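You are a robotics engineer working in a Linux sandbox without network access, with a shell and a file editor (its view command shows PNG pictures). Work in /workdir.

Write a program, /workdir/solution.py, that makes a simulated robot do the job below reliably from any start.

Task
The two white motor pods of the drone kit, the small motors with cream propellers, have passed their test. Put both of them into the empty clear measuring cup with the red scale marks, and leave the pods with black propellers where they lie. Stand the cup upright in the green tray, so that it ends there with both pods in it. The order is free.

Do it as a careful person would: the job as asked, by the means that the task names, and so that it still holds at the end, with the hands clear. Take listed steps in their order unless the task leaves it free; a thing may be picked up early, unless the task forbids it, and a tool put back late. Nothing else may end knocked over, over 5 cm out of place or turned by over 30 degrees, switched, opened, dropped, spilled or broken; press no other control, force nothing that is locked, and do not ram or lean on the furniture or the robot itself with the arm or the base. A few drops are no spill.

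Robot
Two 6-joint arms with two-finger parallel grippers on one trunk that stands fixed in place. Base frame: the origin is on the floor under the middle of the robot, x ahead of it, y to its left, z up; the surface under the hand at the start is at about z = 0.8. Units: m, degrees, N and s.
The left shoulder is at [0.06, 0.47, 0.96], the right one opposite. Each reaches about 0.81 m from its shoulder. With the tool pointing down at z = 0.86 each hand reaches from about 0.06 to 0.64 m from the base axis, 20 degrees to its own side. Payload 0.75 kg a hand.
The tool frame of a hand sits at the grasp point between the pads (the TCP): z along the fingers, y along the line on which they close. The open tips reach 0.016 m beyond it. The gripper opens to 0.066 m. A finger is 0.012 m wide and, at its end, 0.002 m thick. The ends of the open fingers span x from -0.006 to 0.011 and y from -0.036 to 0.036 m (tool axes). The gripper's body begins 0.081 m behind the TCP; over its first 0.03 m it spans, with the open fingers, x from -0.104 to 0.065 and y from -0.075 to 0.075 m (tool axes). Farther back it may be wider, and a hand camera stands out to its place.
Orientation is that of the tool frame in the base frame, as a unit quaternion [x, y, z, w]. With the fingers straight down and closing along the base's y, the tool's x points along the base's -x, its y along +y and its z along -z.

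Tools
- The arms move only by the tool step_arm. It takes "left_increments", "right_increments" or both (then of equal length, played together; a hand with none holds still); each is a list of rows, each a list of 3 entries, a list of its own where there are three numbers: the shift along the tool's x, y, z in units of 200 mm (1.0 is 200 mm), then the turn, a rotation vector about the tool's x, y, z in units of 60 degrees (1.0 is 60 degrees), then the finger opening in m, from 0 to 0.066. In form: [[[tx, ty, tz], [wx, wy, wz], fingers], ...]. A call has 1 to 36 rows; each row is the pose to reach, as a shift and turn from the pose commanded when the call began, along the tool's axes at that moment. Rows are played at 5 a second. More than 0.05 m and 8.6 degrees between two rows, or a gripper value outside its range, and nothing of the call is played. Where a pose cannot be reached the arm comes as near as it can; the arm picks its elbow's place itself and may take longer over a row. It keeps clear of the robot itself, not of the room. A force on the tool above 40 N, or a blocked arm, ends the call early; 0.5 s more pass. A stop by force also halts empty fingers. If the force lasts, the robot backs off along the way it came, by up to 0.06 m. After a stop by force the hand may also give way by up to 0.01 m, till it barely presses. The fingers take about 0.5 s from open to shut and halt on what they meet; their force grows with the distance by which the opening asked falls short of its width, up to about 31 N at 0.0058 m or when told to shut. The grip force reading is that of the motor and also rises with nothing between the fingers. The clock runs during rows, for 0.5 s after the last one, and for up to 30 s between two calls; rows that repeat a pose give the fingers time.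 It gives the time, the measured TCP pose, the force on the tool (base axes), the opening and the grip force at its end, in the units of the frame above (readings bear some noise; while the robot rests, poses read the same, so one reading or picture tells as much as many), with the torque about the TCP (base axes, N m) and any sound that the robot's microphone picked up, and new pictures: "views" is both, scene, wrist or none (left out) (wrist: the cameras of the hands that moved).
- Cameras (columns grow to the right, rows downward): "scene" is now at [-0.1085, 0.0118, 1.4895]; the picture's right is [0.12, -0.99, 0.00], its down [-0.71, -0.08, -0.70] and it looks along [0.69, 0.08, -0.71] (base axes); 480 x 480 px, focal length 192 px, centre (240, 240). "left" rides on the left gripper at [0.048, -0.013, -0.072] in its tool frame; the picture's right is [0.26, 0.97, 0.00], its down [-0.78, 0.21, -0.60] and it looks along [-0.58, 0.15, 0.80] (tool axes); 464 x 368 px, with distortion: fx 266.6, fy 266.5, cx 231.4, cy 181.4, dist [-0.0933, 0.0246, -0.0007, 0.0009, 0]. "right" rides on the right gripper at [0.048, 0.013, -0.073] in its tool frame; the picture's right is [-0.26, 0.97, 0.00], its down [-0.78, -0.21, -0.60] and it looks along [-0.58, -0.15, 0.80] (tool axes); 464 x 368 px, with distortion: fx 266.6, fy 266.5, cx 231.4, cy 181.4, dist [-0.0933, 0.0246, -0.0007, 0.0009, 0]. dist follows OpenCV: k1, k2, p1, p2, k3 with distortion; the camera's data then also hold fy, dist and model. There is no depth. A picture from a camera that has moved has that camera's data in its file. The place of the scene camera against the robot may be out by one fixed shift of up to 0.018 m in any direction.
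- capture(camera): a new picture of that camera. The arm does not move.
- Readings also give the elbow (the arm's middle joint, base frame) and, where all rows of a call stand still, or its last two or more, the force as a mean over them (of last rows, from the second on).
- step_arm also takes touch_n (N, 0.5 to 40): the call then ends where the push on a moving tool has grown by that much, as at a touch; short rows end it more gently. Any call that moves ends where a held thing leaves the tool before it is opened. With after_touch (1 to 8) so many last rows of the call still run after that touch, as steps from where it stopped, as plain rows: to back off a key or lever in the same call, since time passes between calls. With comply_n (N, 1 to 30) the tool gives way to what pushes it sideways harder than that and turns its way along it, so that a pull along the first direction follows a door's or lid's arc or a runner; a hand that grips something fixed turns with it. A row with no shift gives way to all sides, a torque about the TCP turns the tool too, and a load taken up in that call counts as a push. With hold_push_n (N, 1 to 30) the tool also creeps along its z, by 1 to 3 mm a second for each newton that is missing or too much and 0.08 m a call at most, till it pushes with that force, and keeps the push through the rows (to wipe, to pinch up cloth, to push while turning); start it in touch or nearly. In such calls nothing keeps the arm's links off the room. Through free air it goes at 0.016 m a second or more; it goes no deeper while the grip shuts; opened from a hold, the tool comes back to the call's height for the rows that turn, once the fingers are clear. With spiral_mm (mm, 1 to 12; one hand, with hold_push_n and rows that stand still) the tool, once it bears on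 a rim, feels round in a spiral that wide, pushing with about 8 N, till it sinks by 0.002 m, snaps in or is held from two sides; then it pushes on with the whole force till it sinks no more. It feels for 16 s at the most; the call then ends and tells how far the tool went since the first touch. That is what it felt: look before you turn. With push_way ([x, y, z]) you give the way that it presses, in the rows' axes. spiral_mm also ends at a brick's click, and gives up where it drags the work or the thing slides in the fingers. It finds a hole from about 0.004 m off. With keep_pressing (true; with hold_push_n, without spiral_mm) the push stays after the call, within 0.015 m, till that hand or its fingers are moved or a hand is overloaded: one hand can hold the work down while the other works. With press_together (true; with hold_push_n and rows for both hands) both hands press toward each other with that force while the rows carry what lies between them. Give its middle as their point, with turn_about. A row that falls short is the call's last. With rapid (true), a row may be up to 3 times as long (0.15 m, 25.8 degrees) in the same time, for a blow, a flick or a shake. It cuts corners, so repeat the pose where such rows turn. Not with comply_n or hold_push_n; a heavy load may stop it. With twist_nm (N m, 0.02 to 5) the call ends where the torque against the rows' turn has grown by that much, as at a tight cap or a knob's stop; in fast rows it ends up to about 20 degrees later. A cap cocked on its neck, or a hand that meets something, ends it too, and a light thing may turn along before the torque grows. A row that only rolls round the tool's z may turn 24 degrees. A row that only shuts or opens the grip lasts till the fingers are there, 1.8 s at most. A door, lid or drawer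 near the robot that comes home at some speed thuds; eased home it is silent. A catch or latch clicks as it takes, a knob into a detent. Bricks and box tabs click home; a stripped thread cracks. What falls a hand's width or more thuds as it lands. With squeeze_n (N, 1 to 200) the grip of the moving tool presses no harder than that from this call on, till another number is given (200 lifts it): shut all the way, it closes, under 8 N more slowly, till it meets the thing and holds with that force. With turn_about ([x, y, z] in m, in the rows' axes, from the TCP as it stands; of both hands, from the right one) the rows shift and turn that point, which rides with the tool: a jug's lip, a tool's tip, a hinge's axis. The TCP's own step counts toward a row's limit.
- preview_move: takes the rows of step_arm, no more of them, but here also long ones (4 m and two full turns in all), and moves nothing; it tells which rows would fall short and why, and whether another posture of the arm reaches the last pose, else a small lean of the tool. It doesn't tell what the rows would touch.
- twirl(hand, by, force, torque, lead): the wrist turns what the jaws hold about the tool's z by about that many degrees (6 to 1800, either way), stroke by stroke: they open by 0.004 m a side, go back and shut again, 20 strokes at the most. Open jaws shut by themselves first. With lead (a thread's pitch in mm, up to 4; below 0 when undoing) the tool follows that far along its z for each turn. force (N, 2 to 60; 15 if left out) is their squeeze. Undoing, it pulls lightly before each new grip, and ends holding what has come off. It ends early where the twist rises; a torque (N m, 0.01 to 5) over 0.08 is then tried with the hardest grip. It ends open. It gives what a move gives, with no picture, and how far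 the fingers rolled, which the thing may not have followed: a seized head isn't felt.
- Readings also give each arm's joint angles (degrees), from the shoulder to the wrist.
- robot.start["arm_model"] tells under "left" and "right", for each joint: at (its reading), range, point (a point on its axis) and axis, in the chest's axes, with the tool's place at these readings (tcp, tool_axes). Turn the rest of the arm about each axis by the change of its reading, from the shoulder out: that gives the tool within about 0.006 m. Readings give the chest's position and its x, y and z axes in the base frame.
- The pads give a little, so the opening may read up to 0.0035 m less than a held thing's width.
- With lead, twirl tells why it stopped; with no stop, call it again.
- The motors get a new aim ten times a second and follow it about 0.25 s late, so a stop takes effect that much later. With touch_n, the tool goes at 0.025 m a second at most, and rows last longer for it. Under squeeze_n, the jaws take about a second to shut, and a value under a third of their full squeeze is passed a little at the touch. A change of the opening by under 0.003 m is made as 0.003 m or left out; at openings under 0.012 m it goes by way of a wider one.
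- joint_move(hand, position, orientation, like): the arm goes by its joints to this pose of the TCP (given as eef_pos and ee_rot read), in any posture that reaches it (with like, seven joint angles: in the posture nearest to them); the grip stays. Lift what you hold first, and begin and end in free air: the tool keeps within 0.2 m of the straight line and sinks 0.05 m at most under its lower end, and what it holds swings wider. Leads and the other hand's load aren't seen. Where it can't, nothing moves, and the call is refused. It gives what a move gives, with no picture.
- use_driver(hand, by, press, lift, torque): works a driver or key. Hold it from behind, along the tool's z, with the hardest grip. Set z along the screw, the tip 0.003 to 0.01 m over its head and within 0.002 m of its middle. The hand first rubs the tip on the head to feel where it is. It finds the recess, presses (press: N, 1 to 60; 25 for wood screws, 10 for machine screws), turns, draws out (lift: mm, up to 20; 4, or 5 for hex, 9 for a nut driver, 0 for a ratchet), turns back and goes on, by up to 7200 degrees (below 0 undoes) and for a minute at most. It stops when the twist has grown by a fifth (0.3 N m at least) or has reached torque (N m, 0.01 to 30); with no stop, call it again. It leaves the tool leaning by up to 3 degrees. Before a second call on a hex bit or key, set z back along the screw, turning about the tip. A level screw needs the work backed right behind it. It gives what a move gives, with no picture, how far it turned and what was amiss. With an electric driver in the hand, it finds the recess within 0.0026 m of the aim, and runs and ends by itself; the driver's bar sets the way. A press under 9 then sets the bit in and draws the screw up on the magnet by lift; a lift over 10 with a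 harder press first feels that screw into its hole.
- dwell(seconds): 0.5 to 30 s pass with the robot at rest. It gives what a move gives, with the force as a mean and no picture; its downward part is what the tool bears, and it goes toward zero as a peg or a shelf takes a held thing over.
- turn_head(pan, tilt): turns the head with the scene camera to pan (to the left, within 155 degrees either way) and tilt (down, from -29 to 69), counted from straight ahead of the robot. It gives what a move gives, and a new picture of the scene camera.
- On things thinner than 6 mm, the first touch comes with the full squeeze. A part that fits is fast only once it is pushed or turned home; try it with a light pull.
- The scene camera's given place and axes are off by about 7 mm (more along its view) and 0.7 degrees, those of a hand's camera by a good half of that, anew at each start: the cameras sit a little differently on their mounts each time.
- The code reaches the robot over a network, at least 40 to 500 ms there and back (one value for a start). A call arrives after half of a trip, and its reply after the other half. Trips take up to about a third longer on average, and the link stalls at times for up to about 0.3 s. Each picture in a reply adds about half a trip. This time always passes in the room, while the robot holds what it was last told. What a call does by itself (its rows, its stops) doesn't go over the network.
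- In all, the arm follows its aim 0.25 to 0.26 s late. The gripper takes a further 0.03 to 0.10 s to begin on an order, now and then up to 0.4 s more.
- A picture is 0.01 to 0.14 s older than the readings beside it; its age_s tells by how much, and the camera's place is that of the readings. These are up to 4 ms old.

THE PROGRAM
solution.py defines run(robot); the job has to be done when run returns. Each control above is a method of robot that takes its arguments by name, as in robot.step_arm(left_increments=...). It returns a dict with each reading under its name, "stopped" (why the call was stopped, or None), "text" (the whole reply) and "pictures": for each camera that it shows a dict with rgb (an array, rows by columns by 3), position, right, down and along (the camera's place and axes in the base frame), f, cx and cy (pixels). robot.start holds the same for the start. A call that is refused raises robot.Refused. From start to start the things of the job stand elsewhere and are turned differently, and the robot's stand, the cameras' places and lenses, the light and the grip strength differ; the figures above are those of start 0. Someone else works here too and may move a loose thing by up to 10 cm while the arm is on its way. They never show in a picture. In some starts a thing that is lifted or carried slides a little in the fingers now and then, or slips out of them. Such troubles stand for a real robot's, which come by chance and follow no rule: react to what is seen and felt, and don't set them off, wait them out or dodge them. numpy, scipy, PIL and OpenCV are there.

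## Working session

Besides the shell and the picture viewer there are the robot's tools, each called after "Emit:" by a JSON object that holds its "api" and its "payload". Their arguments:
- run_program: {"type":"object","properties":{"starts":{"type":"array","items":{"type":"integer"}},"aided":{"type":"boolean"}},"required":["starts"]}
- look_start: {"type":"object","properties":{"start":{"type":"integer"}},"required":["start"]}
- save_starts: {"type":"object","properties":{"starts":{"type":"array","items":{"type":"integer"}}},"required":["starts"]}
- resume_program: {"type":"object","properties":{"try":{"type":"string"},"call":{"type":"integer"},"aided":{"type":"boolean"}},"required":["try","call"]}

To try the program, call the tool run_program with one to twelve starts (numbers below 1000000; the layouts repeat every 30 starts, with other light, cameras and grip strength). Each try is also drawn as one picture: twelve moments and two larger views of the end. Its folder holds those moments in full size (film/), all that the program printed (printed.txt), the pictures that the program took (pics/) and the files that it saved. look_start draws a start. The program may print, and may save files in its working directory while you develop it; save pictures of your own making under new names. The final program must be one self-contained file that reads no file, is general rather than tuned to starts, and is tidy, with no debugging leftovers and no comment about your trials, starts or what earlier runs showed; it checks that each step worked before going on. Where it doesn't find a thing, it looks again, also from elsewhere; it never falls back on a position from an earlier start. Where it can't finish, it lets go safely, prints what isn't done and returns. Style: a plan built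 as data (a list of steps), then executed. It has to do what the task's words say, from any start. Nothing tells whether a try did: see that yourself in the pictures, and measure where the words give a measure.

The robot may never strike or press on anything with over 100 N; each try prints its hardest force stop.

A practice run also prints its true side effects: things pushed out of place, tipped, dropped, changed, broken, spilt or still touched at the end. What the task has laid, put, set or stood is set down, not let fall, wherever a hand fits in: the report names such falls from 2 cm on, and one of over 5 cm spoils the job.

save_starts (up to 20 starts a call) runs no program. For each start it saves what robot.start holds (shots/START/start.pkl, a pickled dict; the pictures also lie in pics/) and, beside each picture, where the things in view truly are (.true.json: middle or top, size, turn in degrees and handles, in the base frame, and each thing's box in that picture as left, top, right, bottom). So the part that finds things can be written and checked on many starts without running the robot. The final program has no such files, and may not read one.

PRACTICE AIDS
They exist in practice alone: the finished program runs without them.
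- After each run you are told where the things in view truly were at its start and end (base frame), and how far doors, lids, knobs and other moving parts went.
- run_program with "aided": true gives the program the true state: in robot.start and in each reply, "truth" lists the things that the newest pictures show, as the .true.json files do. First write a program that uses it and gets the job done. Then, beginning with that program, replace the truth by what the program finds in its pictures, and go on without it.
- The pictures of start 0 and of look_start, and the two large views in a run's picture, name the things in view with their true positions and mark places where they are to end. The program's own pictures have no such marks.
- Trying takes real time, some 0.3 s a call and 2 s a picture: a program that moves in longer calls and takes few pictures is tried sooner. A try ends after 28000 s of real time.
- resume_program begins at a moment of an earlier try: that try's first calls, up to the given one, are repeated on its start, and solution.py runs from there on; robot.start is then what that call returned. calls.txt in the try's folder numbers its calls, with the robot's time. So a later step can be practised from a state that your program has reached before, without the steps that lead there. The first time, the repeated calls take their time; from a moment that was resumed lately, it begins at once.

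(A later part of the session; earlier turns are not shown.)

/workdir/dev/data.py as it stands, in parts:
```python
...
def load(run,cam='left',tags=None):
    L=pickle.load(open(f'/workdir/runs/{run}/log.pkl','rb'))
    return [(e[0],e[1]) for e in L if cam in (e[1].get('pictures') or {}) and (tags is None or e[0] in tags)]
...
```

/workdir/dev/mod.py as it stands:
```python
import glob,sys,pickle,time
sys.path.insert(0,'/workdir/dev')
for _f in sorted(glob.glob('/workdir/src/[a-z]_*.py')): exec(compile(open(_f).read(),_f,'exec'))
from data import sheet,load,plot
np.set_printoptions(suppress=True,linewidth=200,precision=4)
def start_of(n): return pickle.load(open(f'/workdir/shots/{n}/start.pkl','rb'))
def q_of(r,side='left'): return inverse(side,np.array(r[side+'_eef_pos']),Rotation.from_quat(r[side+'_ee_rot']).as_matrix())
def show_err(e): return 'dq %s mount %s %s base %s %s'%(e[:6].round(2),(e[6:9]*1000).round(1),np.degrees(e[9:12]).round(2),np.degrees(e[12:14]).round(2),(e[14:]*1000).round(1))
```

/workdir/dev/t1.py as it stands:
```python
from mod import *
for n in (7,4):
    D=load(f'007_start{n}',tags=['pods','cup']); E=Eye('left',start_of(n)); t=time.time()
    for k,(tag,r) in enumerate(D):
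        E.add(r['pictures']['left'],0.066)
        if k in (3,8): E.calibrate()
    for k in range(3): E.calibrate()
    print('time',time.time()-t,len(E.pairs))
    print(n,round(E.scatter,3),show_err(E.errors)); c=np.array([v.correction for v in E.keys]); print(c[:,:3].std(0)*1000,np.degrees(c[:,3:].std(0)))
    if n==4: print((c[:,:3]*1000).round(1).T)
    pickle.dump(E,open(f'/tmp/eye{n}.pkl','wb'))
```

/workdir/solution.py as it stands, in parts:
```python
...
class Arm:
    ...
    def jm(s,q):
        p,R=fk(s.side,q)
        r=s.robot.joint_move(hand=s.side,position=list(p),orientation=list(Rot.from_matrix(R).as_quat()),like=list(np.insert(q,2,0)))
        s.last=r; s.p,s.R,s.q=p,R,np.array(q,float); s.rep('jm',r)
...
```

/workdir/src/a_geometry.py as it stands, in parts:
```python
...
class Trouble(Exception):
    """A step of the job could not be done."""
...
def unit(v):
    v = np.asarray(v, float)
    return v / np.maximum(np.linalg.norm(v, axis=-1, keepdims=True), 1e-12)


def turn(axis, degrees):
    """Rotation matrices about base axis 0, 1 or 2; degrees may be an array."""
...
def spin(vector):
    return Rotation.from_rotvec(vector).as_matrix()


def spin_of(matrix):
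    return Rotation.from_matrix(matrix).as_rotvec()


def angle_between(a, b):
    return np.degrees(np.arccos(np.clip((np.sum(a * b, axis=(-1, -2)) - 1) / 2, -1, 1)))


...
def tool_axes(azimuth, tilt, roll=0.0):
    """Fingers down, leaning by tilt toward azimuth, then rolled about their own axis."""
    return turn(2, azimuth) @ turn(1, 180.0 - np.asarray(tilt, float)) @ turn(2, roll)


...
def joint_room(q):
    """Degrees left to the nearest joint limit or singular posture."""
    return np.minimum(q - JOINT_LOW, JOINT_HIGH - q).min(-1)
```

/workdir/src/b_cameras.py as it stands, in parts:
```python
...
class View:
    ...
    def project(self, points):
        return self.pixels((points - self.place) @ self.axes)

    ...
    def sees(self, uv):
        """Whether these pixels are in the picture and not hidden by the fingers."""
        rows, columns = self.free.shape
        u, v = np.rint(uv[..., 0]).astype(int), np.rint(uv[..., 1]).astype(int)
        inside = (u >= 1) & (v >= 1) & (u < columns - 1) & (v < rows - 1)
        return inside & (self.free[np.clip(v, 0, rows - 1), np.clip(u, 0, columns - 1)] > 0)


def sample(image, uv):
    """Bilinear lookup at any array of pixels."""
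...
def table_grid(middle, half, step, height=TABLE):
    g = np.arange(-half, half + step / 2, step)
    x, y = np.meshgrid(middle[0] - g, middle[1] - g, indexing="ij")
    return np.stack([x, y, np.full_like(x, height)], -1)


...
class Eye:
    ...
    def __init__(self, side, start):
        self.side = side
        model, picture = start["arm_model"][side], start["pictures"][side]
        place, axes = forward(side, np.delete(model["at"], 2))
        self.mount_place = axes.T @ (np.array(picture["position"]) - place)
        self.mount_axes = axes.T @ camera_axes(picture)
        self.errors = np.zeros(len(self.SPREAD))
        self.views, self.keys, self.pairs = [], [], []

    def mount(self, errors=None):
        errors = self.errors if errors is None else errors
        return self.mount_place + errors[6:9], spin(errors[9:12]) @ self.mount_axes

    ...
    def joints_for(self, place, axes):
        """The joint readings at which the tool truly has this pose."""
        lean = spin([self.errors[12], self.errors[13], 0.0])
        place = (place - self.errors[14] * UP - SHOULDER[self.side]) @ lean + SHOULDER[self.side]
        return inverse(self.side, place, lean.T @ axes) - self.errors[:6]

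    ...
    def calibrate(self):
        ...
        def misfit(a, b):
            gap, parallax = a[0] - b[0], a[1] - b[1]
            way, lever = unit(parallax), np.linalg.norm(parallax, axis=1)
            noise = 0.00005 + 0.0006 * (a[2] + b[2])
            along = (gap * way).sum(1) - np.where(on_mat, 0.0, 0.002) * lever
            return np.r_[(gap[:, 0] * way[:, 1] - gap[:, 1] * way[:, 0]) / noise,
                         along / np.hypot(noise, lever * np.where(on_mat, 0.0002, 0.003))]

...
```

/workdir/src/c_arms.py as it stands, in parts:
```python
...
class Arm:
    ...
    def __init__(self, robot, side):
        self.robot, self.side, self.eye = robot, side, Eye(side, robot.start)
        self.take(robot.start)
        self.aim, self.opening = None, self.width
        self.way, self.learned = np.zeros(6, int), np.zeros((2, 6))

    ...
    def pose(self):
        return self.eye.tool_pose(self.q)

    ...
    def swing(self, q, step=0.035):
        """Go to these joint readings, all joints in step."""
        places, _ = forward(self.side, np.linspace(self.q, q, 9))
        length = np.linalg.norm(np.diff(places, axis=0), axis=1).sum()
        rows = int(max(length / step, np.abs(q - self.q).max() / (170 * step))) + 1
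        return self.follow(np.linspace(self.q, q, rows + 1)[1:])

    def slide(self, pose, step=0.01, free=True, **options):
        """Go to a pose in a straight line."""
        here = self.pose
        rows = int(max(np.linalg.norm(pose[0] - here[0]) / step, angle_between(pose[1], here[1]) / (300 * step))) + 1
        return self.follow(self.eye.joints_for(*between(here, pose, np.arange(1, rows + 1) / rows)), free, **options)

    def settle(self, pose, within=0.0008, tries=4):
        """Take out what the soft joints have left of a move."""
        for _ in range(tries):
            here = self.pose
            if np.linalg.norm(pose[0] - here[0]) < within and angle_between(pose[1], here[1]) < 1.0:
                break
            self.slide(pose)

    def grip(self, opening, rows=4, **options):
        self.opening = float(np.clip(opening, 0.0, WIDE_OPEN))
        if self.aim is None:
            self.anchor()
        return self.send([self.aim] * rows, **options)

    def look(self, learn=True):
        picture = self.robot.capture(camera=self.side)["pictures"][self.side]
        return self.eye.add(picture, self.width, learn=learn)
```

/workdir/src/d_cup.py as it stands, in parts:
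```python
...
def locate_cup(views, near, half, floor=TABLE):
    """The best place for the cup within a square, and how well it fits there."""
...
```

View /tmp/a.png

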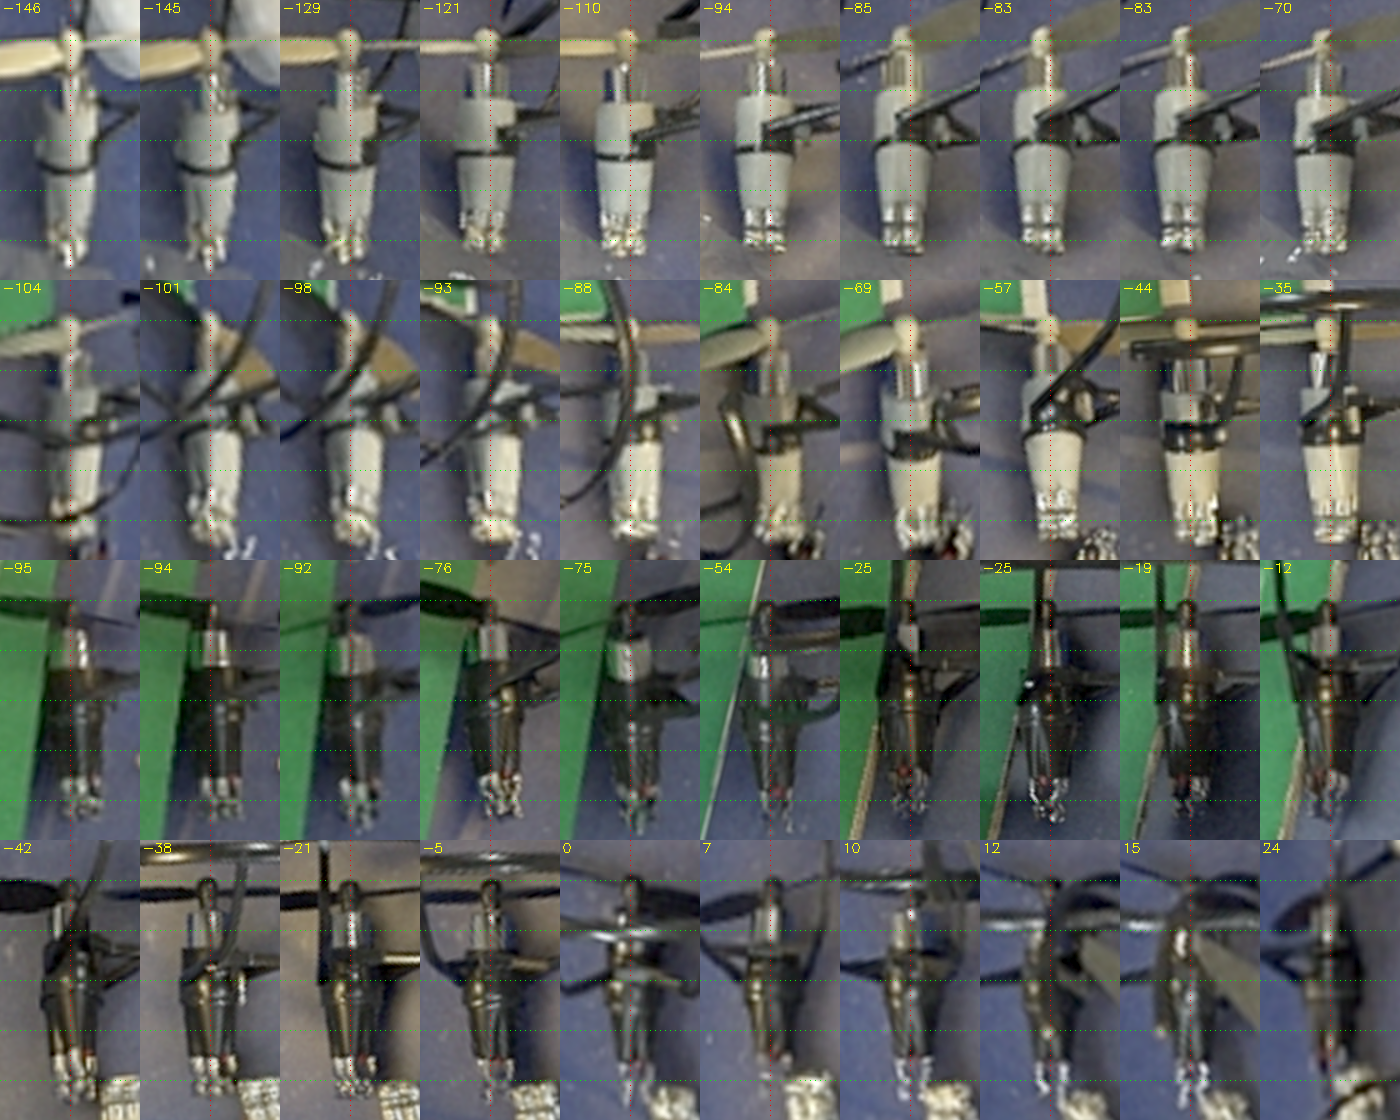

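```bash
cd /workdir/dev; cat > podgeo.py <<'E'
from mod import *
def pod_balls():
    a=np.radians(np.linspace(-55.5,55.5,23)); arc=np.concatenate([np.c_[34*np.cos(a),34*np.sin(a),z+0*a,0.75+0*a] for z in (1.6,3.5)])
    t=np.linspace(0,1,12)[:,None]
    st=(1-t)**3*np.array([1,4.2,-19.6])+3*t*(1-t)**2*np.array([8.3,8.9,-17.2])+3*t*t*(1-t)*np.array([26.8,14.5,-18.2])+t**3*np.array([30,15.4,2.3])
    st=np.c_[st,np.ones(12)]
    z=np.array([-39,-36,-32,-28,-24,-20,-16,-11,-7,-1.5]); body=np.c_[0*z,0*z,z,[3.6,4,4.5,5.2,5.8,5.6,5.4,3.6,3.6,2.4]]
    return np.r_[arc,st,st*[1,-1,1,1],body]
def prop_balls(a):
    r=np.array([-28.5,-22,-15,-8,8,15,22,28.5]); return np.c_[r*np.cos(a),r*np.sin(a),-1.5+0*r,[2,2,2,1.5,1.5,2,2,2]]
def depth(B,down):
    # lowest height of the hub in the cup, for this direction in the pod frame pointing down
    e1=unit(np.cross(down,[.3,.5,.81])); e2=np.cross(down,e1); xy=np.c_[B[:,:3]@e1,B[:,:3]@e2]; h=-B[:,:3]@down
    f=lambda c: ((np.linalg.norm(xy-c,axis=1)+B[:,3]-22.8)/0.065-h).max()
    r=minimize(f,(xy.max(0)+xy.min(0))/2,method='Nelder-Mead',options=dict(xatol=.05,fatol=.2))
    return max(r.fun,(2+B[:,3]-h).max()),h
if __name__=='__main__':
    B=pod_balls(); mid=np.array([12,0,-19.])
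    print('rows: polar angle of down from +z; columns: azimuth. height of lowest point / no prop')
    az=np.arange(0,181,15); print('    ',az)
    for pol in range(0,91,6):
      for sg in (1,-1):
        out=[]
        for a in az:
            d=sg*np.array([np.sin(np.radians(pol))*np.cos(np.radians(a)),np.sin(np.radians(pol))*np.sin(np.radians(a)),np.cos(np.radians(pol))])
            z0,h=depth(B,d)
            z1=min(depth(np.r_[B,prop_balls(np.radians(a+k))],d)[0] for k in (-30,-15,0,15,30))
            out.append('%3d/%3d'%(z1+h.min(),z0+h.min()))
        print('%4d'%(pol if sg>0 else 180-pol),' '.join(out))
E
python podgeo.py
```

```text
rows: polar angle of down from +z; columns: azimuth. height of lowest point / no prop
     [  0  15  30  45  60  75  90 105 120 135 150 165 180]
   0 157/ 91 154/ 91 149/ 91 141/ 91 128/ 91 128/ 91 128/ 91 128/ 91 128/ 91 141/ 91 149/ 91 154/ 91 157/ 91
 180 119/ 51 117/ 51 112/ 51 105/ 51  92/ 51  92/ 51  92/ 51  92/ 51  92/ 51 105/ 51 112/ 51 117/ 51 119/ 51
   6 150/ 90 147/ 90 141/ 89 133/ 88 126/ 87 126/ 87 126/ 87 126/ 87 127/ 87 142/ 88 151/ 89 156/ 90 160/ 91
 174 116/ 49 113/ 49 108/ 49 100/ 49  92/ 49  92/ 49  92/ 49  93/ 50  93/ 51 106/ 51 113/ 52 118/ 53 120/ 53
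  12 142/ 88 138/ 88 131/ 86 121/ 84 119/ 81 119/ 79 120/ 78 120/ 79 121/ 81 137/ 84 148/ 87 156/ 89 161/ 91
 168 111/ 48 107/ 47 101/ 46  91/ 45  90/ 44  90/ 44  89/ 44  89/ 46  90/ 50 104/ 54 112/ 58 117/ 60 120/ 60
  18 132/ 87 127/ 85 118/ 82 105/ 77 102/ 71 102/ 67 107/ 66 109/ 67 111/ 71 129/ 78 142/ 86 152/ 92 158/ 94
 162 105/ 47  99/ 46  91/ 44  78/ 40  76/ 37  77/ 35  81/ 37  82/ 44  84/ 52  98/ 60 107/ 67 114/ 71 118/ 72
  24 120/ 85 114/ 83 103/ 77  95/ 68  88/ 58  83/ 51  88/ 48  93/ 53  97/ 64 116/ 77 132/ 89 145/ 99 152/101
 156  96/ 46  90/ 45  82/ 40  71/ 34  66/ 27  63/ 26  67/ 36  70/ 47  73/ 59  87/ 70 100/ 79 109/ 85 114/ 87
  30 107/ 84 101/ 81  87/ 72  76/ 57  69/ 42  65/ 30  67/ 33  73/ 46  84/ 62  99/ 79 119/ 95 135/107 142/110
 150  86/ 47  81/ 44  64/ 37  55/ 26  51/ 19  49/ 38  52/ 51  59/ 59  68/ 68  80/ 80  92/ 91 102/ 99 108/103
  36  95/ 83  88/ 78  72/ 65  55/ 45  44/ 23  44/ 26  42/ 36  49/ 46  77/ 62  87/ 83 104/103 123/116 131/120
 144  75/ 47  67/ 44  50/ 33  40/ 16  46/ 38  57/ 56  69/ 69  76/ 76  82/ 82  91/ 91 103/103 113/114 117/117
  42  85/ 81  78/ 76  61/ 58  36/ 32  32/ 23  37/ 36  45/ 45  54/ 54  68/ 68  87/ 87 109/110 124/124 129/129
 138  65/ 48  57/ 44  38/ 29  53/ 30  64/ 56  72/ 72  83/ 83  88/ 88  95/ 95 103/103 115/115 126/126 131/131
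  48  80/ 81  73/ 73  52/ 51  26/ 19  35/ 34  44/ 44  51/ 51  60/ 60  74/ 74  92/ 92 115/116 131/131 137/137
 132  57/ 50  49/ 44  48/ 32  55/ 47  71/ 70  84/ 84  93/ 93  97/ 97 103/103 112/139 123/177 136/136 142/142
  54  79/ 80  71/ 71  44/ 44  33/ 29  43/ 43  50/ 50  55/ 55  63/ 63  77/ 77  96/ 96 120/120 137/137 154/154
 126  55/ 52  53/ 45  55/ 36  65/ 62  82/ 82  94/ 94  99/ 99 100/100 105/105 114/114 127/127 141/141 166/166
  60  79/ 79  68/ 68  43/ 43  41/ 40  49/ 49  53/ 53  57/ 57  67/ 75  78/ 78  98/ 98 123/123 140/140 146/146
 120  58/ 58  55/ 53  60/ 50  76/ 75  91/ 91  99/ 99  98/ 98  97/ 97 102/102 113/113 126/126 143/143 150/150
  66  81/ 81  71/ 71  51/ 51  49/ 49  53/ 54  55/ 55  59/ 59  66/ 66  78/ 78  98/ 98 124/124 141/141 148/148
 114  71/ 71  66/ 66  67/ 65  86/ 85  98/ 98  98/ 98  93/ 93  92/ 92  96/ 96 108/127 124/124 142/142 149/149
  72  89/ 89  80/ 80  61/ 62  55/ 55  56/ 56  58/ 58  62/ 62  68/ 68  78/ 78  97/ 97 122/122 140/140 147/147
 108  85/ 85  81/ 81  78/ 78  95/ 94 100/100  93/ 93  88/ 88  85/ 85  89/ 89 101/101 119/119 138/138 145/145
  78  99/ 99  91/ 91  72/ 73  60/ 60  60/ 60  62/ 62  65/ 65  71/ 71  79/ 79  95/ 95 120/120 208/208 143/143
 102 101/101  96/ 96  90/ 91  99/ 99  96/ 96  89/ 89  83/ 83  79/ 79  81/ 81  92/ 92 111/111 132/132 140/140
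  84 164/164 103/103  83/ 83  66/ 66  64/ 64  65/ 65  69/ 69  75/ 75  83/ 83  94/ 94 116/116 131/131 137/137
  96 178/178 111/111 102/102 100/100  91/ 91  84/ 84  78/ 78  74/ 74  73/ 73  83/ 83 103/103 124/124 132/132
  90 124/124 114/114  93/ 93  74/ 74  68/ 68  70/ 70  74/ 74  80/ 80  87/ 87  96/ 96 110/110 124/124 129/129
  90 129/129 124/124 110/111  96/ 96  87/ 87  80/ 80  74/ 74  70/ 70  68/ 68  74/ 74  94/ 94 114/114 124/124
```

```bash
cd /workdir/dev; cat > v6.py <<'E'
from mod import *
E=pickle.load(open('/tmp/eye7.pkl','rb')); V=[v for k,v in enumerate(E.views[:28]) if k not in (0,24,13,27,9)]
HP=[]
for v in V:
    L=np.log(v.rgb.astype(np.float32).mean(-1)+10); HP.append(np.clip(L-cv2.GaussianBlur(L,(0,0),2.5),-.1,.1))
for name,c in (('mid',(0.612,0.145)),('mat',(0.56,0.06)),('mat',(0.68,0.12)),('mat',(0.56,0.145)),('mat',(0.70,0.2)),('guide',(0.56,0.19)),('guide',(0.52,0.2)),('guide',(0.6,0.205))):
    zs=np.arange(0.794,0.807,0.0005); sc=[]
    for z in zs:
        g=table_grid(c,0.012,0.0004,z); S=0;N=0
        for v,h in zip(V,HP):
            uv=v.project(g); ok=v.sees(uv); S=S+ok*sample(h,uv); N=N+ok
        sc.append(((S/np.maximum(N,6))**2).mean())
    print(name,c,zs[np.argmax(sc)].round(4),(np.array(sc)/max(sc)).round(2)[::2])
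PO,s=pickle.load(open('podposes7.pkl','rb'))
for p,R in PO: print(p+R@[-.001,0,-.0015],p+R@[-.001,0,-.024],p+R@[-.001,0,-.042], p+R@[.0175,.0278,.0026],p+R@[.0175,-.0278,.0026])
E
python v6.py
```

```text
mid (0.612, 0.145) 0.807 [0.59 0.63 0.69 0.82 0.93 0.93 0.94 0.94 0.94 0.9  0.88 0.89 0.96 1.  ]
mat (0.56, 0.06) 0.798 [0.76 0.72 0.69 0.82 1.   0.68 0.45 0.43 0.44 0.45 0.43 0.39 0.36 0.37]
mat (0.68, 0.12) 0.7985 [0.55 0.65 0.78 0.9  0.99 0.98 0.84 0.66 0.57 0.56 0.57 0.57 0.53 0.48]
mat (0.56, 0.145) 0.8025 [0.29 0.27 0.29 0.36 0.42 0.36 0.42 0.66 0.97 0.91 0.62 0.44 0.39 0.32]
mat (0.7, 0.2) 0.794 [1.   0.91 0.86 0.83 0.8  0.78 0.78 0.77 0.76 0.74 0.71 0.68 0.64 0.62]
guide (0.56, 0.19) 0.8005 [0.24 0.24 0.22 0.21 0.39 0.69 0.93 0.98 0.65 0.39 0.37 0.31 0.23 0.22]
guide (0.52, 0.2) 0.794 [1.   0.91 0.88 0.74 0.53 0.35 0.29 0.36 0.41 0.29 0.31 0.4  0.49 0.53]
guide (0.6, 0.205) 0.801 [0.16 0.19 0.21 0.24 0.29 0.38 0.68 1.   0.82 0.72 0.79 0.66 0.58 0.59]
[0.5893 0.1246 0.8179] [0.5721 0.1138 0.8083] [0.5583 0.1051 0.8006] [0.6137 0.1111 0.799 ] [0.5874 0.1095 0.8479]
[0.6459 0.1883 0.8013] [0.6451 0.1659 0.8026] [0.6445 0.1479 0.8037] [0.679 0.191 0.796] [0.638  0.1945 0.8334]
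[0.6056 0.1861 0.8026] [0.584  0.1798 0.8023] [0.5668 0.1747 0.802 ] [0.6189 0.1556 0.7975] [0.6068 0.1948 0.8351]
[0.6519 0.1072 0.8017] [0.6548 0.1294 0.8033] [0.6571 0.1472 0.8046] [0.6185 0.1077 0.7973] [0.66   0.0996 0.8334]
```

```bash
cd /workdir/dev; sed -i 's/np.where(on_mat, 0.0002, 0.003)/np.where(on_mat, 0.0002, 0.02)/' ../src/b_cameras.py; python t1.py; cat > v7.py <<'E'
from mod import *
for n in (7,4):
    E=pickle.load(open(f'/tmp/eye{n}.pkl','rb')); P=[];M=[]
    for a,b,ra,rb,m in E.pairs:
        A,B=E.keys[a],E.keys[b]; u,w=unit(ra@A.axes.T),unit(rb@B.axes.T); d=B.place-A.place; c=(u*w).sum(1)
        ok=c<0.95; s=((u@d)-c*(w@d))/(1-c*c+1e-9); P.append((A.place+s[:,None]*u)[ok]); M.append(m[ok])
    P=np.concatenate(P); M=np.concatenate(M); print(n,len(P),M.sum())
    print('mat',np.histogram(P[M,2],np.arange(.7935,.81,.001))[0]); print('oth',np.histogram(P[~M,2],np.arange(.7935,.81,.001))[0])
    im=np.zeros((700,700,3),np.uint8)
    for p,m in zip(P,M):
        col=cv2.applyColorMap(np.uint8([[np.clip((p[2]-.796)/.012*255,0,255)]]),cv2.COLORMAP_JET)[0,0].tolist()
        cv2.circle(im,(int((0.5-p[1])*1000),int((0.8-p[0])*1000)),3 if m else 1,col,-1)
    cv2.imwrite(f'/tmp/h{n}.png',im)
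cv2.imwrite('/tmp/a.png',np.hstack([cv2.imread(f'/tmp/h{n}.png') for n in (7,4)]))
E
python v7.py
```

```text
time 13.687473058700562 248
7 0.286 dq [-0.   -0.3   0.14 -0.51 -1.68 -3.66] mount [-4.3 -2.   3. ] [-0.28 -0.35  0.06] base [-0.08  0.56] [0.8]
[0.1625 0.1658 0.1592] [0.0252 0.035  0.0337]
time 12.088550567626953 177
4 0.336 dq [-0.01  0.69 -0.14  4.24 -1.59 -1.3 ] mount [-0.5 -1.1  0.6] [ 0.4  -0.4   0.02] base [-0.16 -0.6 ] [0.4]
[0.4927 0.3772 0.9312] [0.0992 0.1391 0.0686]
[[ 0.6 -0.5 -0.5 -2.3 -0.4  0.4  0.3  0.3  0.   0.4  0.  -0.2  0.3 -0.   0.3  0.1 -0.3  0.2 -0.1 -0.  -0.   0.1  0.3  0.4 -0.2 -0.   0.1  0.   0.2 -0.1  0.4  0.1]
 [-0.7 -0.   0.2  1.6 -0.2 -0.4 -0.4  0.   0.4  0.2  0.1 -0.2 -0.2  0.1 -0.   0.1  0.2  0.2 -0.1 -0.2 -0.3 -0.3 -0.5 -0.  -0.  -0.   0.  -0.1  0.4  0.1 -0.1  0.1]
 [ 2.2 -0.1 -0.2 -4.4  0.1  0.5  0.2  0.1  0.1  0.1  0.4  0.2  0.2 -0.1  1.3  0.  -0.1  0.1  0.3  0.  -0.2 -0.3  0.3 -0.  -0.2  0.4  0.2 -0.2 -0.4 -0.3  0.2 -0.4]]
7 7452 1281
mat [  2   0   3  10  55 182 687 153  41  27  28  27  12   7   6   9]
oth [   3    3    5    6   16   40  186  182 2086 1258  958  639  466   92   80   42]
4 6377 2373
mat [   1    4    4   21   56  312 1534  327   66   27    9    5    0    1    1    0]
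oth [   3    0    2    3    4   26  209  147  153 1720  772  439  237  136   43   50]
```

View /tmp/a.png

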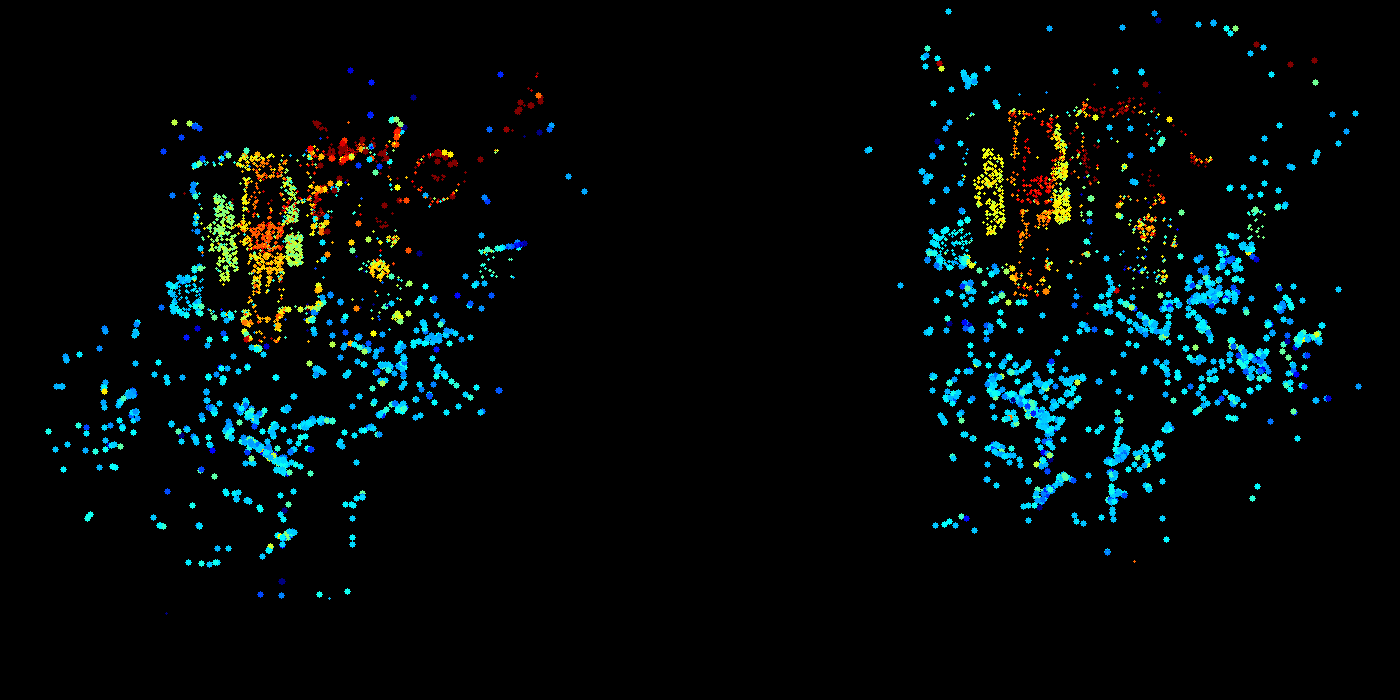

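```bash
cd /workdir/dev; python podfit.py; python podfit2.py; python - <<'E'
from mod import *
E=pickle.load(open('/tmp/eye7.pkl','rb')); print(repr(E.errors.round(5).tolist()))
PO,s=pickle.load(open('podposes7.pkl','rb'))
for p,R in PO: print((p+R@[-.001,0,0]).round(4).tolist(),spin_of(R).round(4).tolist())
E
cat > xlib.py <<'E'

import pickle
LOG=[]
def PRINT(*a):
    with open('out.txt','a') as f: print(*a,file=f)
np.set_printoptions(suppress=True,linewidth=200,precision=4)
class Spy:
    def __init__(s,robot): s.r=robot; s.start=robot.start; s.Refused=robot.Refused; s.last=robot.start; s.n=0
    def __getattr__(s,name):
        f=getattr(s.r,name)
        def g(**kw):
            r=f(**kw); s.n+=1; LOG.append((name,dict(r),kw))
            if 'left_eef_pos' in r: s.last=r
            if r.get('stopped'): PRINT('STOPPED',s.n,r['stopped'])
            if 'out of reach' in r.get('text','') or 'short' in r.get('text',''): PRINT('SHORT',s.n,r['text'][-300:])
            if r.get('truth'): s.truth=r['truth']
            return r
        return g
def save(): pickle.dump(LOG,open('log.pkl','wb'))
def tell(spy,names=('white','measuring cup','propeller')):
    for t in spy.truth:
        if any(n in t['name'] for n in names): PRINT('   ',{k:v for k,v in t.items() if k in('name','centre','size','yaw','tilt','axis','now','foot_top_z')})
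def rep(tag,arm,pose=None):
    h=arm.pose; r=arm.robot.last
    PRINT(arm.robot.n,tag,h[0],'' if pose is None else ('err',((h[0]-pose[0])*1000).round(1),round(float(angle_between(h[1],pose[1])),1)),'w',arm.width,arm.squeeze,'F',r[arm.side+'_ft_force'],'q',arm.q.round(0))
E
```

```text
4 [ 34.5   3.   58.   30.    0.    5.5 -19.   15.   10.  -19.   28.   16.  -14.    2. ]
2.5 [ 34.4   2.9  57.9  30.   -0.    5.5 -19.   15.   10.  -19.   28.   16.  -14.    2. ]
1.3 [ 31.9   2.7  57.9  28.7  -0.    6.1 -20.4   2.4   4.8 -13.3  20.   14.4 -24.1   2.2]
0.7 [ 31.8   2.6  57.7  28.7  -0.    6.1 -20.4   2.4   4.8 -13.3  20.   14.4 -24.1   2.2]
[0.5925 0.1229 0.8203] [0.7637 0.4803 0.4314] [ 0.4294 -0.8769  0.2161]
[0.6488 0.1891 0.8042] [ 0.0208  0.997  -0.0745] [0.6617 0.0422 0.7486]
[0.6079 0.1845 0.8057] [ 0.9554  0.2952 -0.0048] [ 0.2026 -0.6438  0.7379]
[0.6515 0.1056 0.805 ] [-0.1204 -0.9896 -0.0782] [-0.6541  0.0198  0.7562]
[-0.00039, -0.29574, 0.14159, -0.51127, -1.68407, -3.65586, -0.00428, -0.00198, 0.00299, -0.00491, -0.00619, 0.0011, -0.0014, 0.00972, 0.00077]
[0.5921, 0.1238, 0.8201] [-1.1075, 0.4472, -1.1098]
[0.6482, 0.189, 0.8034] [-1.5449, -0.679, -0.6599]
[0.6077, 0.1852, 0.8049] [-1.791, 0.4016, -1.585]
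[0.6522, 0.1056, 0.8042] [0.6978, -1.7991, 1.5735]
```

```bash
cd /workdir/dev; python - <<'E' > x7.py
from mod import *
s=start_of(7); E=pickle.load(open('/tmp/eye7.pkl','rb'))
print('BASE=',repr({'arm_model':{k:{'at':list(map(float,s['arm_model'][k]['at']))} for k in('left','right')},'pictures':{k:{n:np.asarray(s['pictures'][k][n]).tolist() for n in('position','right','down','along')} for k in('left','right')}}))
print('ERR=np.array(',E.errors.round(5).tolist(),')')
PO,s=pickle.load(open('podposes7.pkl','rb'))
print('PODS=[(np.array(p),spin(r)) for p,r in',[((p+R@[-.002,0,0]).round(4).tolist(),spin_of(R).round(4).tolist()) for p,R in PO],']')
E
sed -n '/^def pod_balls/,/^def depth/p' podgeo.py | head -n -1 >> x7.py
cat >> x7.py <<'E'
def setup(robot):
    spy=Spy(robot); spy.start=dict(robot.start); spy.start.update(BASE)
    L,R=Arm(spy,'left'),Arm(spy,'right'); L.eye.errors=ERR.copy(); return spy,L,R
def goto(arm,p,R,step=0.035):
    q=arm.eye.joints_for(np.array(p,float),R)
    if joint_room(q)<0: PRINT('no room',q); raise Trouble('room')
    arm.swing(q,step)
def camera_at(arm,target,az,tilt,dist,roll=0):
    R=tool_axes(az,tilt,roll); o,m=arm.eye.mount(); return np.array(target)-R@(o+m[:,2]*dist),R
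def place_pod(L,held,down,cup,low,yaws=np.arange(0,360,5.)):
    """tool pose with the pod's lowest point at height low over the cup's foot"""
    B=pod_balls()/1000; down=unit(down); e1=unit(np.cross(down,[.3,.5,.81])); M=np.array([e1,np.cross(-down,e1),-down])
    P=B[:,:3]@M.T; c=minimize(lambda c:(np.linalg.norm(P[:,:2]-c,axis=1)+B[:,3]-0.065*P[:,2]).max(),[0,0],method='Nelder-Mead',options=dict(xatol=1e-5,fatol=1e-6,initial_simplex=[[0,0],[.01,0],[0,.01]])).x
    best=None
    for yaw in yaws:
        Y=turn(2,yaw); Rp=Y@M; pp=cup+Y@np.r_[-c,low-(P[:,2]-B[:,3]).min()]
        Rt=Rp@held[1].T; pt=pp-Rt@held[0]; q=L.eye.joints_for(pt,Rt); s=min(joint_room(q),30)-0.3*abs(q[3])
        if best is None or s>best[0]: best=(s,pt,Rt,yaw,q)
    return best[1:]
E
cat > e5.py <<'E'
def run(robot):
    spy,L,R=setup(robot)
    try:
        goto(L,*camera_at(L,[0.353,0.25,0.84],-37,0,0.19)); goto(L,[0.353,0.25,0.92],tool_axes(-37,0)); spy.dwell(seconds=2)
        goto(L,[0.28,0.30,1.0],tool_axes(-37,0)); V=[L.look(False)]; cup,s=locate_cup(V,[0.35,0.25],0.12); PRINT(cup,s)
        goto(L,*camera_at(L,cup+[0,0,.04],-70,0,0.2,0)); V.append(L.look(False)); cup,s=locate_cup(V,cup,0.02); PRINT(cup,s)
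        p,Rp=PODS[0]; az=np.degrees(np.arctan2(Rp[1,2],Rp[0,2])); Rt=tool_axes(az,42); pt=p+Rp@[0,0,-.029]-Rt[:,2]*(TIP-0.003)
        L.opening=0.026
        goto(L,pt-Rt[:,2]*0.03+[0,0,0.08],Rt); L.slide((pt-Rt[:,2]*0.03,Rt)); L.settle((pt-Rt[:,2]*0.03,Rt)); rep('pre',L,(pt-Rt[:,2]*0.03,Rt)); L.look(False)
        for back in (0.01,0.003,0):
            L.slide((pt-Rt[:,2]*back,Rt),0.005); rep('in',L,(pt-Rt[:,2]*back,Rt))
        L.settle((pt,Rt)); rep('at',L,(pt,Rt)); L.look(False); tell(spy)
        L.grip(0,8,squeeze_n=12); rep('shut',L); L.look(False); tell(spy)
        h=L.pose; held=(h[1].T@(p-h[0]),h[1].T@Rp); PRINT('held',held[0].round(5).tolist(),spin_of(held[1]).round(5).tolist())
        L.slide((h[0]+[-0.008,-0.004,0.012],h[1]),0.004); L.slide((h[0]+[-0.02,0,0.1],h[1])); rep('up',L); L.look(False); tell(spy)
        goto(R,[cup[0]-0.03,cup[1]-0.16,0.98],tool_axes(75,40)); goto(R,[cup[0]-0.03,cup[1]-0.16,0.89],tool_axes(75,40))
        PRINT('resume here',spy.n)
        pt,Rt,yaw,q=place_pod(L,held,[.5,.53,.68],cup,0.095); PRINT(pt,Rt[:,2],yaw,q)
        L.swing(q); L.settle((pt,Rt)); rep('over',L,(pt,Rt)); L.look(False); R.look(False); tell(spy)
        for low in (0.07,0.05,0.035):
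            pt,Rt,yaw,q=place_pod(L,held,[.5,.53,.68],cup,low,[yaw]); L.slide((pt,Rt),0.005); L.settle((pt,Rt),tries=2); rep('low',L,(pt,Rt)); R.look(False); L.look(False); tell(spy)
        L.grip(0.022,6); R.look(False); L.slide((pt-Rt[:,2]*0.03+[0,0,0.02],Rt),0.005); L.look(False); R.look(False); tell(spy)
        goto(L,pt+[0,0,0.12],Rt)
        for az in (-70,-20):
            goto(L,*camera_at(L,cup+[0,0,.06],az,-10,0.15,0)); L.look(False)
        tell(spy)
    finally: save()
E
cat > mk.sh <<'E'
#!/bin/sh
cd /workdir/dev; cat ../src/[a-y]_*.py xlib.py "$@" > ../solution.py
E
chmod +x mk.sh; ./mk.sh x7.py e5.py; python -c "import ast;ast.parse(open('/workdir/solution.py').read())"
```

```text
(no output)
```

Emit:
{"api": "run_program", "payload": {"starts": [7], "aided": true}}

```text
start 7: the program crashed; ended at 1 s after 2 calls; force stops 0; side effects: none; picture: runs/009_start7/film.png
truly, at the start (base frame, m): white clockwise motor pod middle [0.654, 0.169, 0.82], turned 2.0 degrees; measuring cup middle [0.353, 0.25, 0.84], turned 4.0 degrees; white clockwise motor pod middle [0.578, 0.102, 0.816], turned -63.0 degrees; green pass tray top [0.356, -0.114, 0.803], turned 18.0 degrees; pass tray middle [0.356, -0.114, 0.811], turned 18.0 degrees; arm card middle [0.497, 0.234, 0.804], turned 177.0 degrees; guide cover middle [0.56, 0.24, 0.803], turned to -0.0 degrees (shut 0.0, open 178.0); build guide middle [0.56, 0.24, 0.802], turned -86.0 degrees; micro plug middle [0.478, 0.106, 0.802], turned -93.0 degrees; parts list middle [0.565, 0.239, 0.8], its own corners [[0.487, 0.287, 0.8], [0.494, 0.18, 0.8], [0.644, 0.19, 0.8], [0.636, 0.298, 0.8]], 100% lying open; zip bag middle [0.508, 0.118, 0.803], its own corners [[0.462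, 0.15, 0.804], [0.458, 0.092, 0.805], [0.552, 0.086, 0.802], [0.556, 0.144, 0.805]], 100% lying open; charging lead middle [0.507, 0.12, 0.801]; arm card middle [0.591, 0.231, 0.806], turned 180.0 degrees; arm card middle [0.597, 0.242, 0.804], turned -180.0 degrees; black anticlockwise motor pod middle [0.589, 0.166, 0.821], turned 87.0 degrees; propeller middle [0.586, 0.123, 0.821], turned to 0.0 degrees (shut 0.0, open 360.0)
truly, at the end (base frame, m): white clockwise motor pod middle [0.654, 0.169, 0.82], turned 2.0 degrees; measuring cup middle [0.353, 0.25, 0.84], turned 4.0 degrees; white clockwise motor pod middle [0.578, 0.102, 0.816], turned -63.0 degrees; green pass tray top [0.356, -0.114, 0.803], turned 18.0 degrees; pass tray middle [0.356, -0.114, 0.811], turned 18.0 degrees; arm card middle [0.497, 0.234, 0.804], turned 177.0 degrees; guide cover middle [0.56, 0.24, 0.803], turned to -0.0 degrees (shut 0.0, open 178.0); build guide middle [0.56, 0.24, 0.802], turned -86.0 degrees; micro plug middle [0.478, 0.106, 0.802], turned -93.0 degrees; parts list middle [0.565, 0.239, 0.8], its own corners [[0.487, 0.287, 0.8], [0.494, 0.18, 0.8], [0.644, 0.19, 0.8], [0.636, 0.298, 0.8]], 100% lying open; zip bag middle [0.508, 0.118, 0.803], its own corners [[0.462, 0.15, 0.804], [0.458, 0.092, 0.805], [0.552, 0.086, 0.802], [0.556, 0.144, 0.805]], 100% lying open; charging lead middle [0.507, 0.12, 0.801]; arm card middle [0.591, 0.231, 0.806], turned 180.0 degrees; arm card middle [0.597, 0.242, 0.804], turned -180.0 degrees; black anticlockwise motor pod middle [0.589, 0.166, 0.821], turned 87.0 degrees; propeller middle [0.586, 0.123, 0.821], turned to 0.0 degrees (shut 0.0, open 360.0)
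truly, parts that move: guide cover turns from 0 (shut) to 178 (open) degrees: -0 at the start, -0 to -0 on the way, -0 at the end; propeller turns from 0 (shut) to 360 (open) degrees: 0 at the start, 0 to 0 on the way, 0 at the end
Traceback (most recent call last):
  File "solution.py", line 571, in run
    goto(L,*camera_at(L,[0.353,0.25,0.84],-37,0,0.19)); goto(L,[0.353,0.25,0.92],tool_axes(-37,0)); spy.dwell(seconds=2)
    ~~~~^^^^^^^^^^^^^^^^^^^^^^^^^^^^^^^^^^^^^^^^^^^^^^
  File "solution.py", line 555, in goto
    arm.swing(q,step)
    ~~~~~~~~~^^^^^^^^
  File "solution.py", line 441, in swing
    return self.follow(np.linspace(self.q, q, rows + 1)[1:])
           ~~~~~~~~~~~^^^^^^^^^^^^^^^^^^^^^^^^^^^^^^^^^^^^^^
  File "solution.py", line 429, in follow
    if not self.send(aims + [aim] * 2, **options):
           ~~~~~~~~~^^^^^^^^^^^^^^^^^^^^^^^^^^^^^
  File "solution.py", line 409, in send
    self.take(self.robot.step_arm(**{self.side + "_increments": rows}, **options))
              ~~~~~~~~~~~~~~~~~~~^^^^^^^^^^^^^^^^^^^^^^^^^^^^^^^^^^^^^^^^^^^^^^^^
  File "solution.py", line 523, in g
    r=f(**kw); s.n+=1; LOG.append((name,dict(r),kw))
Refused: 0.0661 is not a number from 0 to 0.066
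```

```bash
cd /workdir/dev; sed -i 's/self.aim, self.opening = None, self.width/self.aim, self.opening = None, min(self.width, WIDE_OPEN)/' ../src/c_arms.py; ./mk.sh x7.py e5.py
```

```text
(no output)
```

Emit:
{"api": "run_program", "payload": {"starts": [7], "aided": true}}

```text
start 7: the program ran to its end; ended at 101 s after 62 calls; force stops 1, the hardest at 47 N; side effects: none; picture: runs/010_start7/film.png
truly, at the start (base frame, m): white clockwise motor pod middle [0.654, 0.169, 0.82], turned 2.0 degrees; measuring cup middle [0.353, 0.25, 0.84], turned 4.0 degrees; white clockwise motor pod middle [0.578, 0.102, 0.816], turned -63.0 degrees; green pass tray top [0.356, -0.114, 0.803], turned 18.0 degrees; pass tray middle [0.356, -0.114, 0.811], turned 18.0 degrees; arm card middle [0.497, 0.234, 0.804], turned 177.0 degrees; guide cover middle [0.56, 0.24, 0.803], turned to -0.0 degrees (shut 0.0, open 178.0); build guide middle [0.56, 0.24, 0.802], turned -86.0 degrees; micro plug middle [0.478, 0.106, 0.802], turned -93.0 degrees; parts list middle [0.565, 0.239, 0.8], its own corners [[0.487, 0.287, 0.8], [0.494, 0.18, 0.8], [0.644, 0.19, 0.8], [0.636, 0.298, 0.8]], 100% lying open; zip bag middle [0.508, 0.118, 0.803], its own corners [[0.462, 0.15, 0.804], [0.458, 0.092, 0.805], [0.552, 0.086, 0.802], [0.556, 0.144, 0.805]], 100% lying open; charging lead middle [0.507, 0.12, 0.801]; arm card middle [0.591, 0.231, 0.806], turned 180.0 degrees; arm card middle [0.597, 0.242, 0.804], turned -180.0 degrees; black anticlockwise motor pod middle [0.589, 0.166, 0.821], turned 87.0 degrees; propeller middle [0.586, 0.123, 0.821], turned to 0.0 degrees (shut 0.0, open 360.0)
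truly, at the end (base frame, m): white clockwise motor pod middle [0.654, 0.169, 0.82], turned 2.0 degrees; measuring cup middle [0.419, 0.233, 0.84], turned -28.0 degrees; white clockwise motor pod middle [0.414, 0.247, 0.867], turned 179.0 degrees; green pass tray top [0.356, -0.114, 0.803], turned 18.0 degrees; propeller middle [0.433, 0.235, 0.861], turned to 88.4 degrees (shut 0.0, open 360.0); arm card middle [0.497, 0.234, 0.804], turned 177.0 degrees; micro plug middle [0.478, 0.107, 0.802], turned -95.0 degrees; zip bag middle [0.508, 0.118, 0.803], its own corners [[0.462, 0.151, 0.804], [0.457, 0.093, 0.805], [0.551, 0.085, 0.805], [0.556, 0.143, 0.806]], 100% lying open; charging lead middle [0.507, 0.12, 0.802]; USB plug middle [0.518, 0.123, 0.803], turned -125.0 degrees; guide cover middle [0.56, 0.24, 0.803], turned to -0.0 degrees (shut 0.0, open 178.0); build guide middle [0.56, 0.24, 0.802], turned -86.0 degrees; black anticlockwise motor pod middle [0.589, 0.166, 0.821], turned 87.0 degrees; arm card middle [0.591, 0.231, 0.806], turned 180.0 degrees; arm card middle [0.597, 0.242, 0.804], turned -180.0 degrees; propeller middle [0.601, 0.184, 0.806], turned to 1.3 degrees (shut 0.0, open 360.0)
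truly, parts that move: guide cover turns from 0 (shut) to 178 (open) degrees: -0 at the start, -0 to -0 on the way, -0 at the end; propeller turns from 0 (shut) to 360 (open) degrees: 0 at the start, 0 to 68.6 on the way, 68.6 at the end; propeller turns from 0 (shut) to 360 (open) degrees: 0 at the start, 0 to 0.1 on the way, 0.1 at the end; propeller turns from 0 (shut) to 360 (open) degrees: 1.3 at the start, 1.3 to 1.3 on the way, 1.3 at the end; propeller turns from 0 (shut) to 360 (open) degrees: 0 at the start, 0 to 0 on the way, 0 at the end; propeller turns from 0 (shut) to 360 (open) degrees: 0 at the start, 0 to 0 on the way, 0 at the end; propeller turns from 0 (shut) to 360 (open) degrees: 5.1 at the start, 5.1 to 5.1 on the way, 5.1 at the end; propeller turns from 0 (shut) to 360 (open) degrees: 5.1 at the start, 5.1 to 5.1 on the way, 5.1 at the end
```

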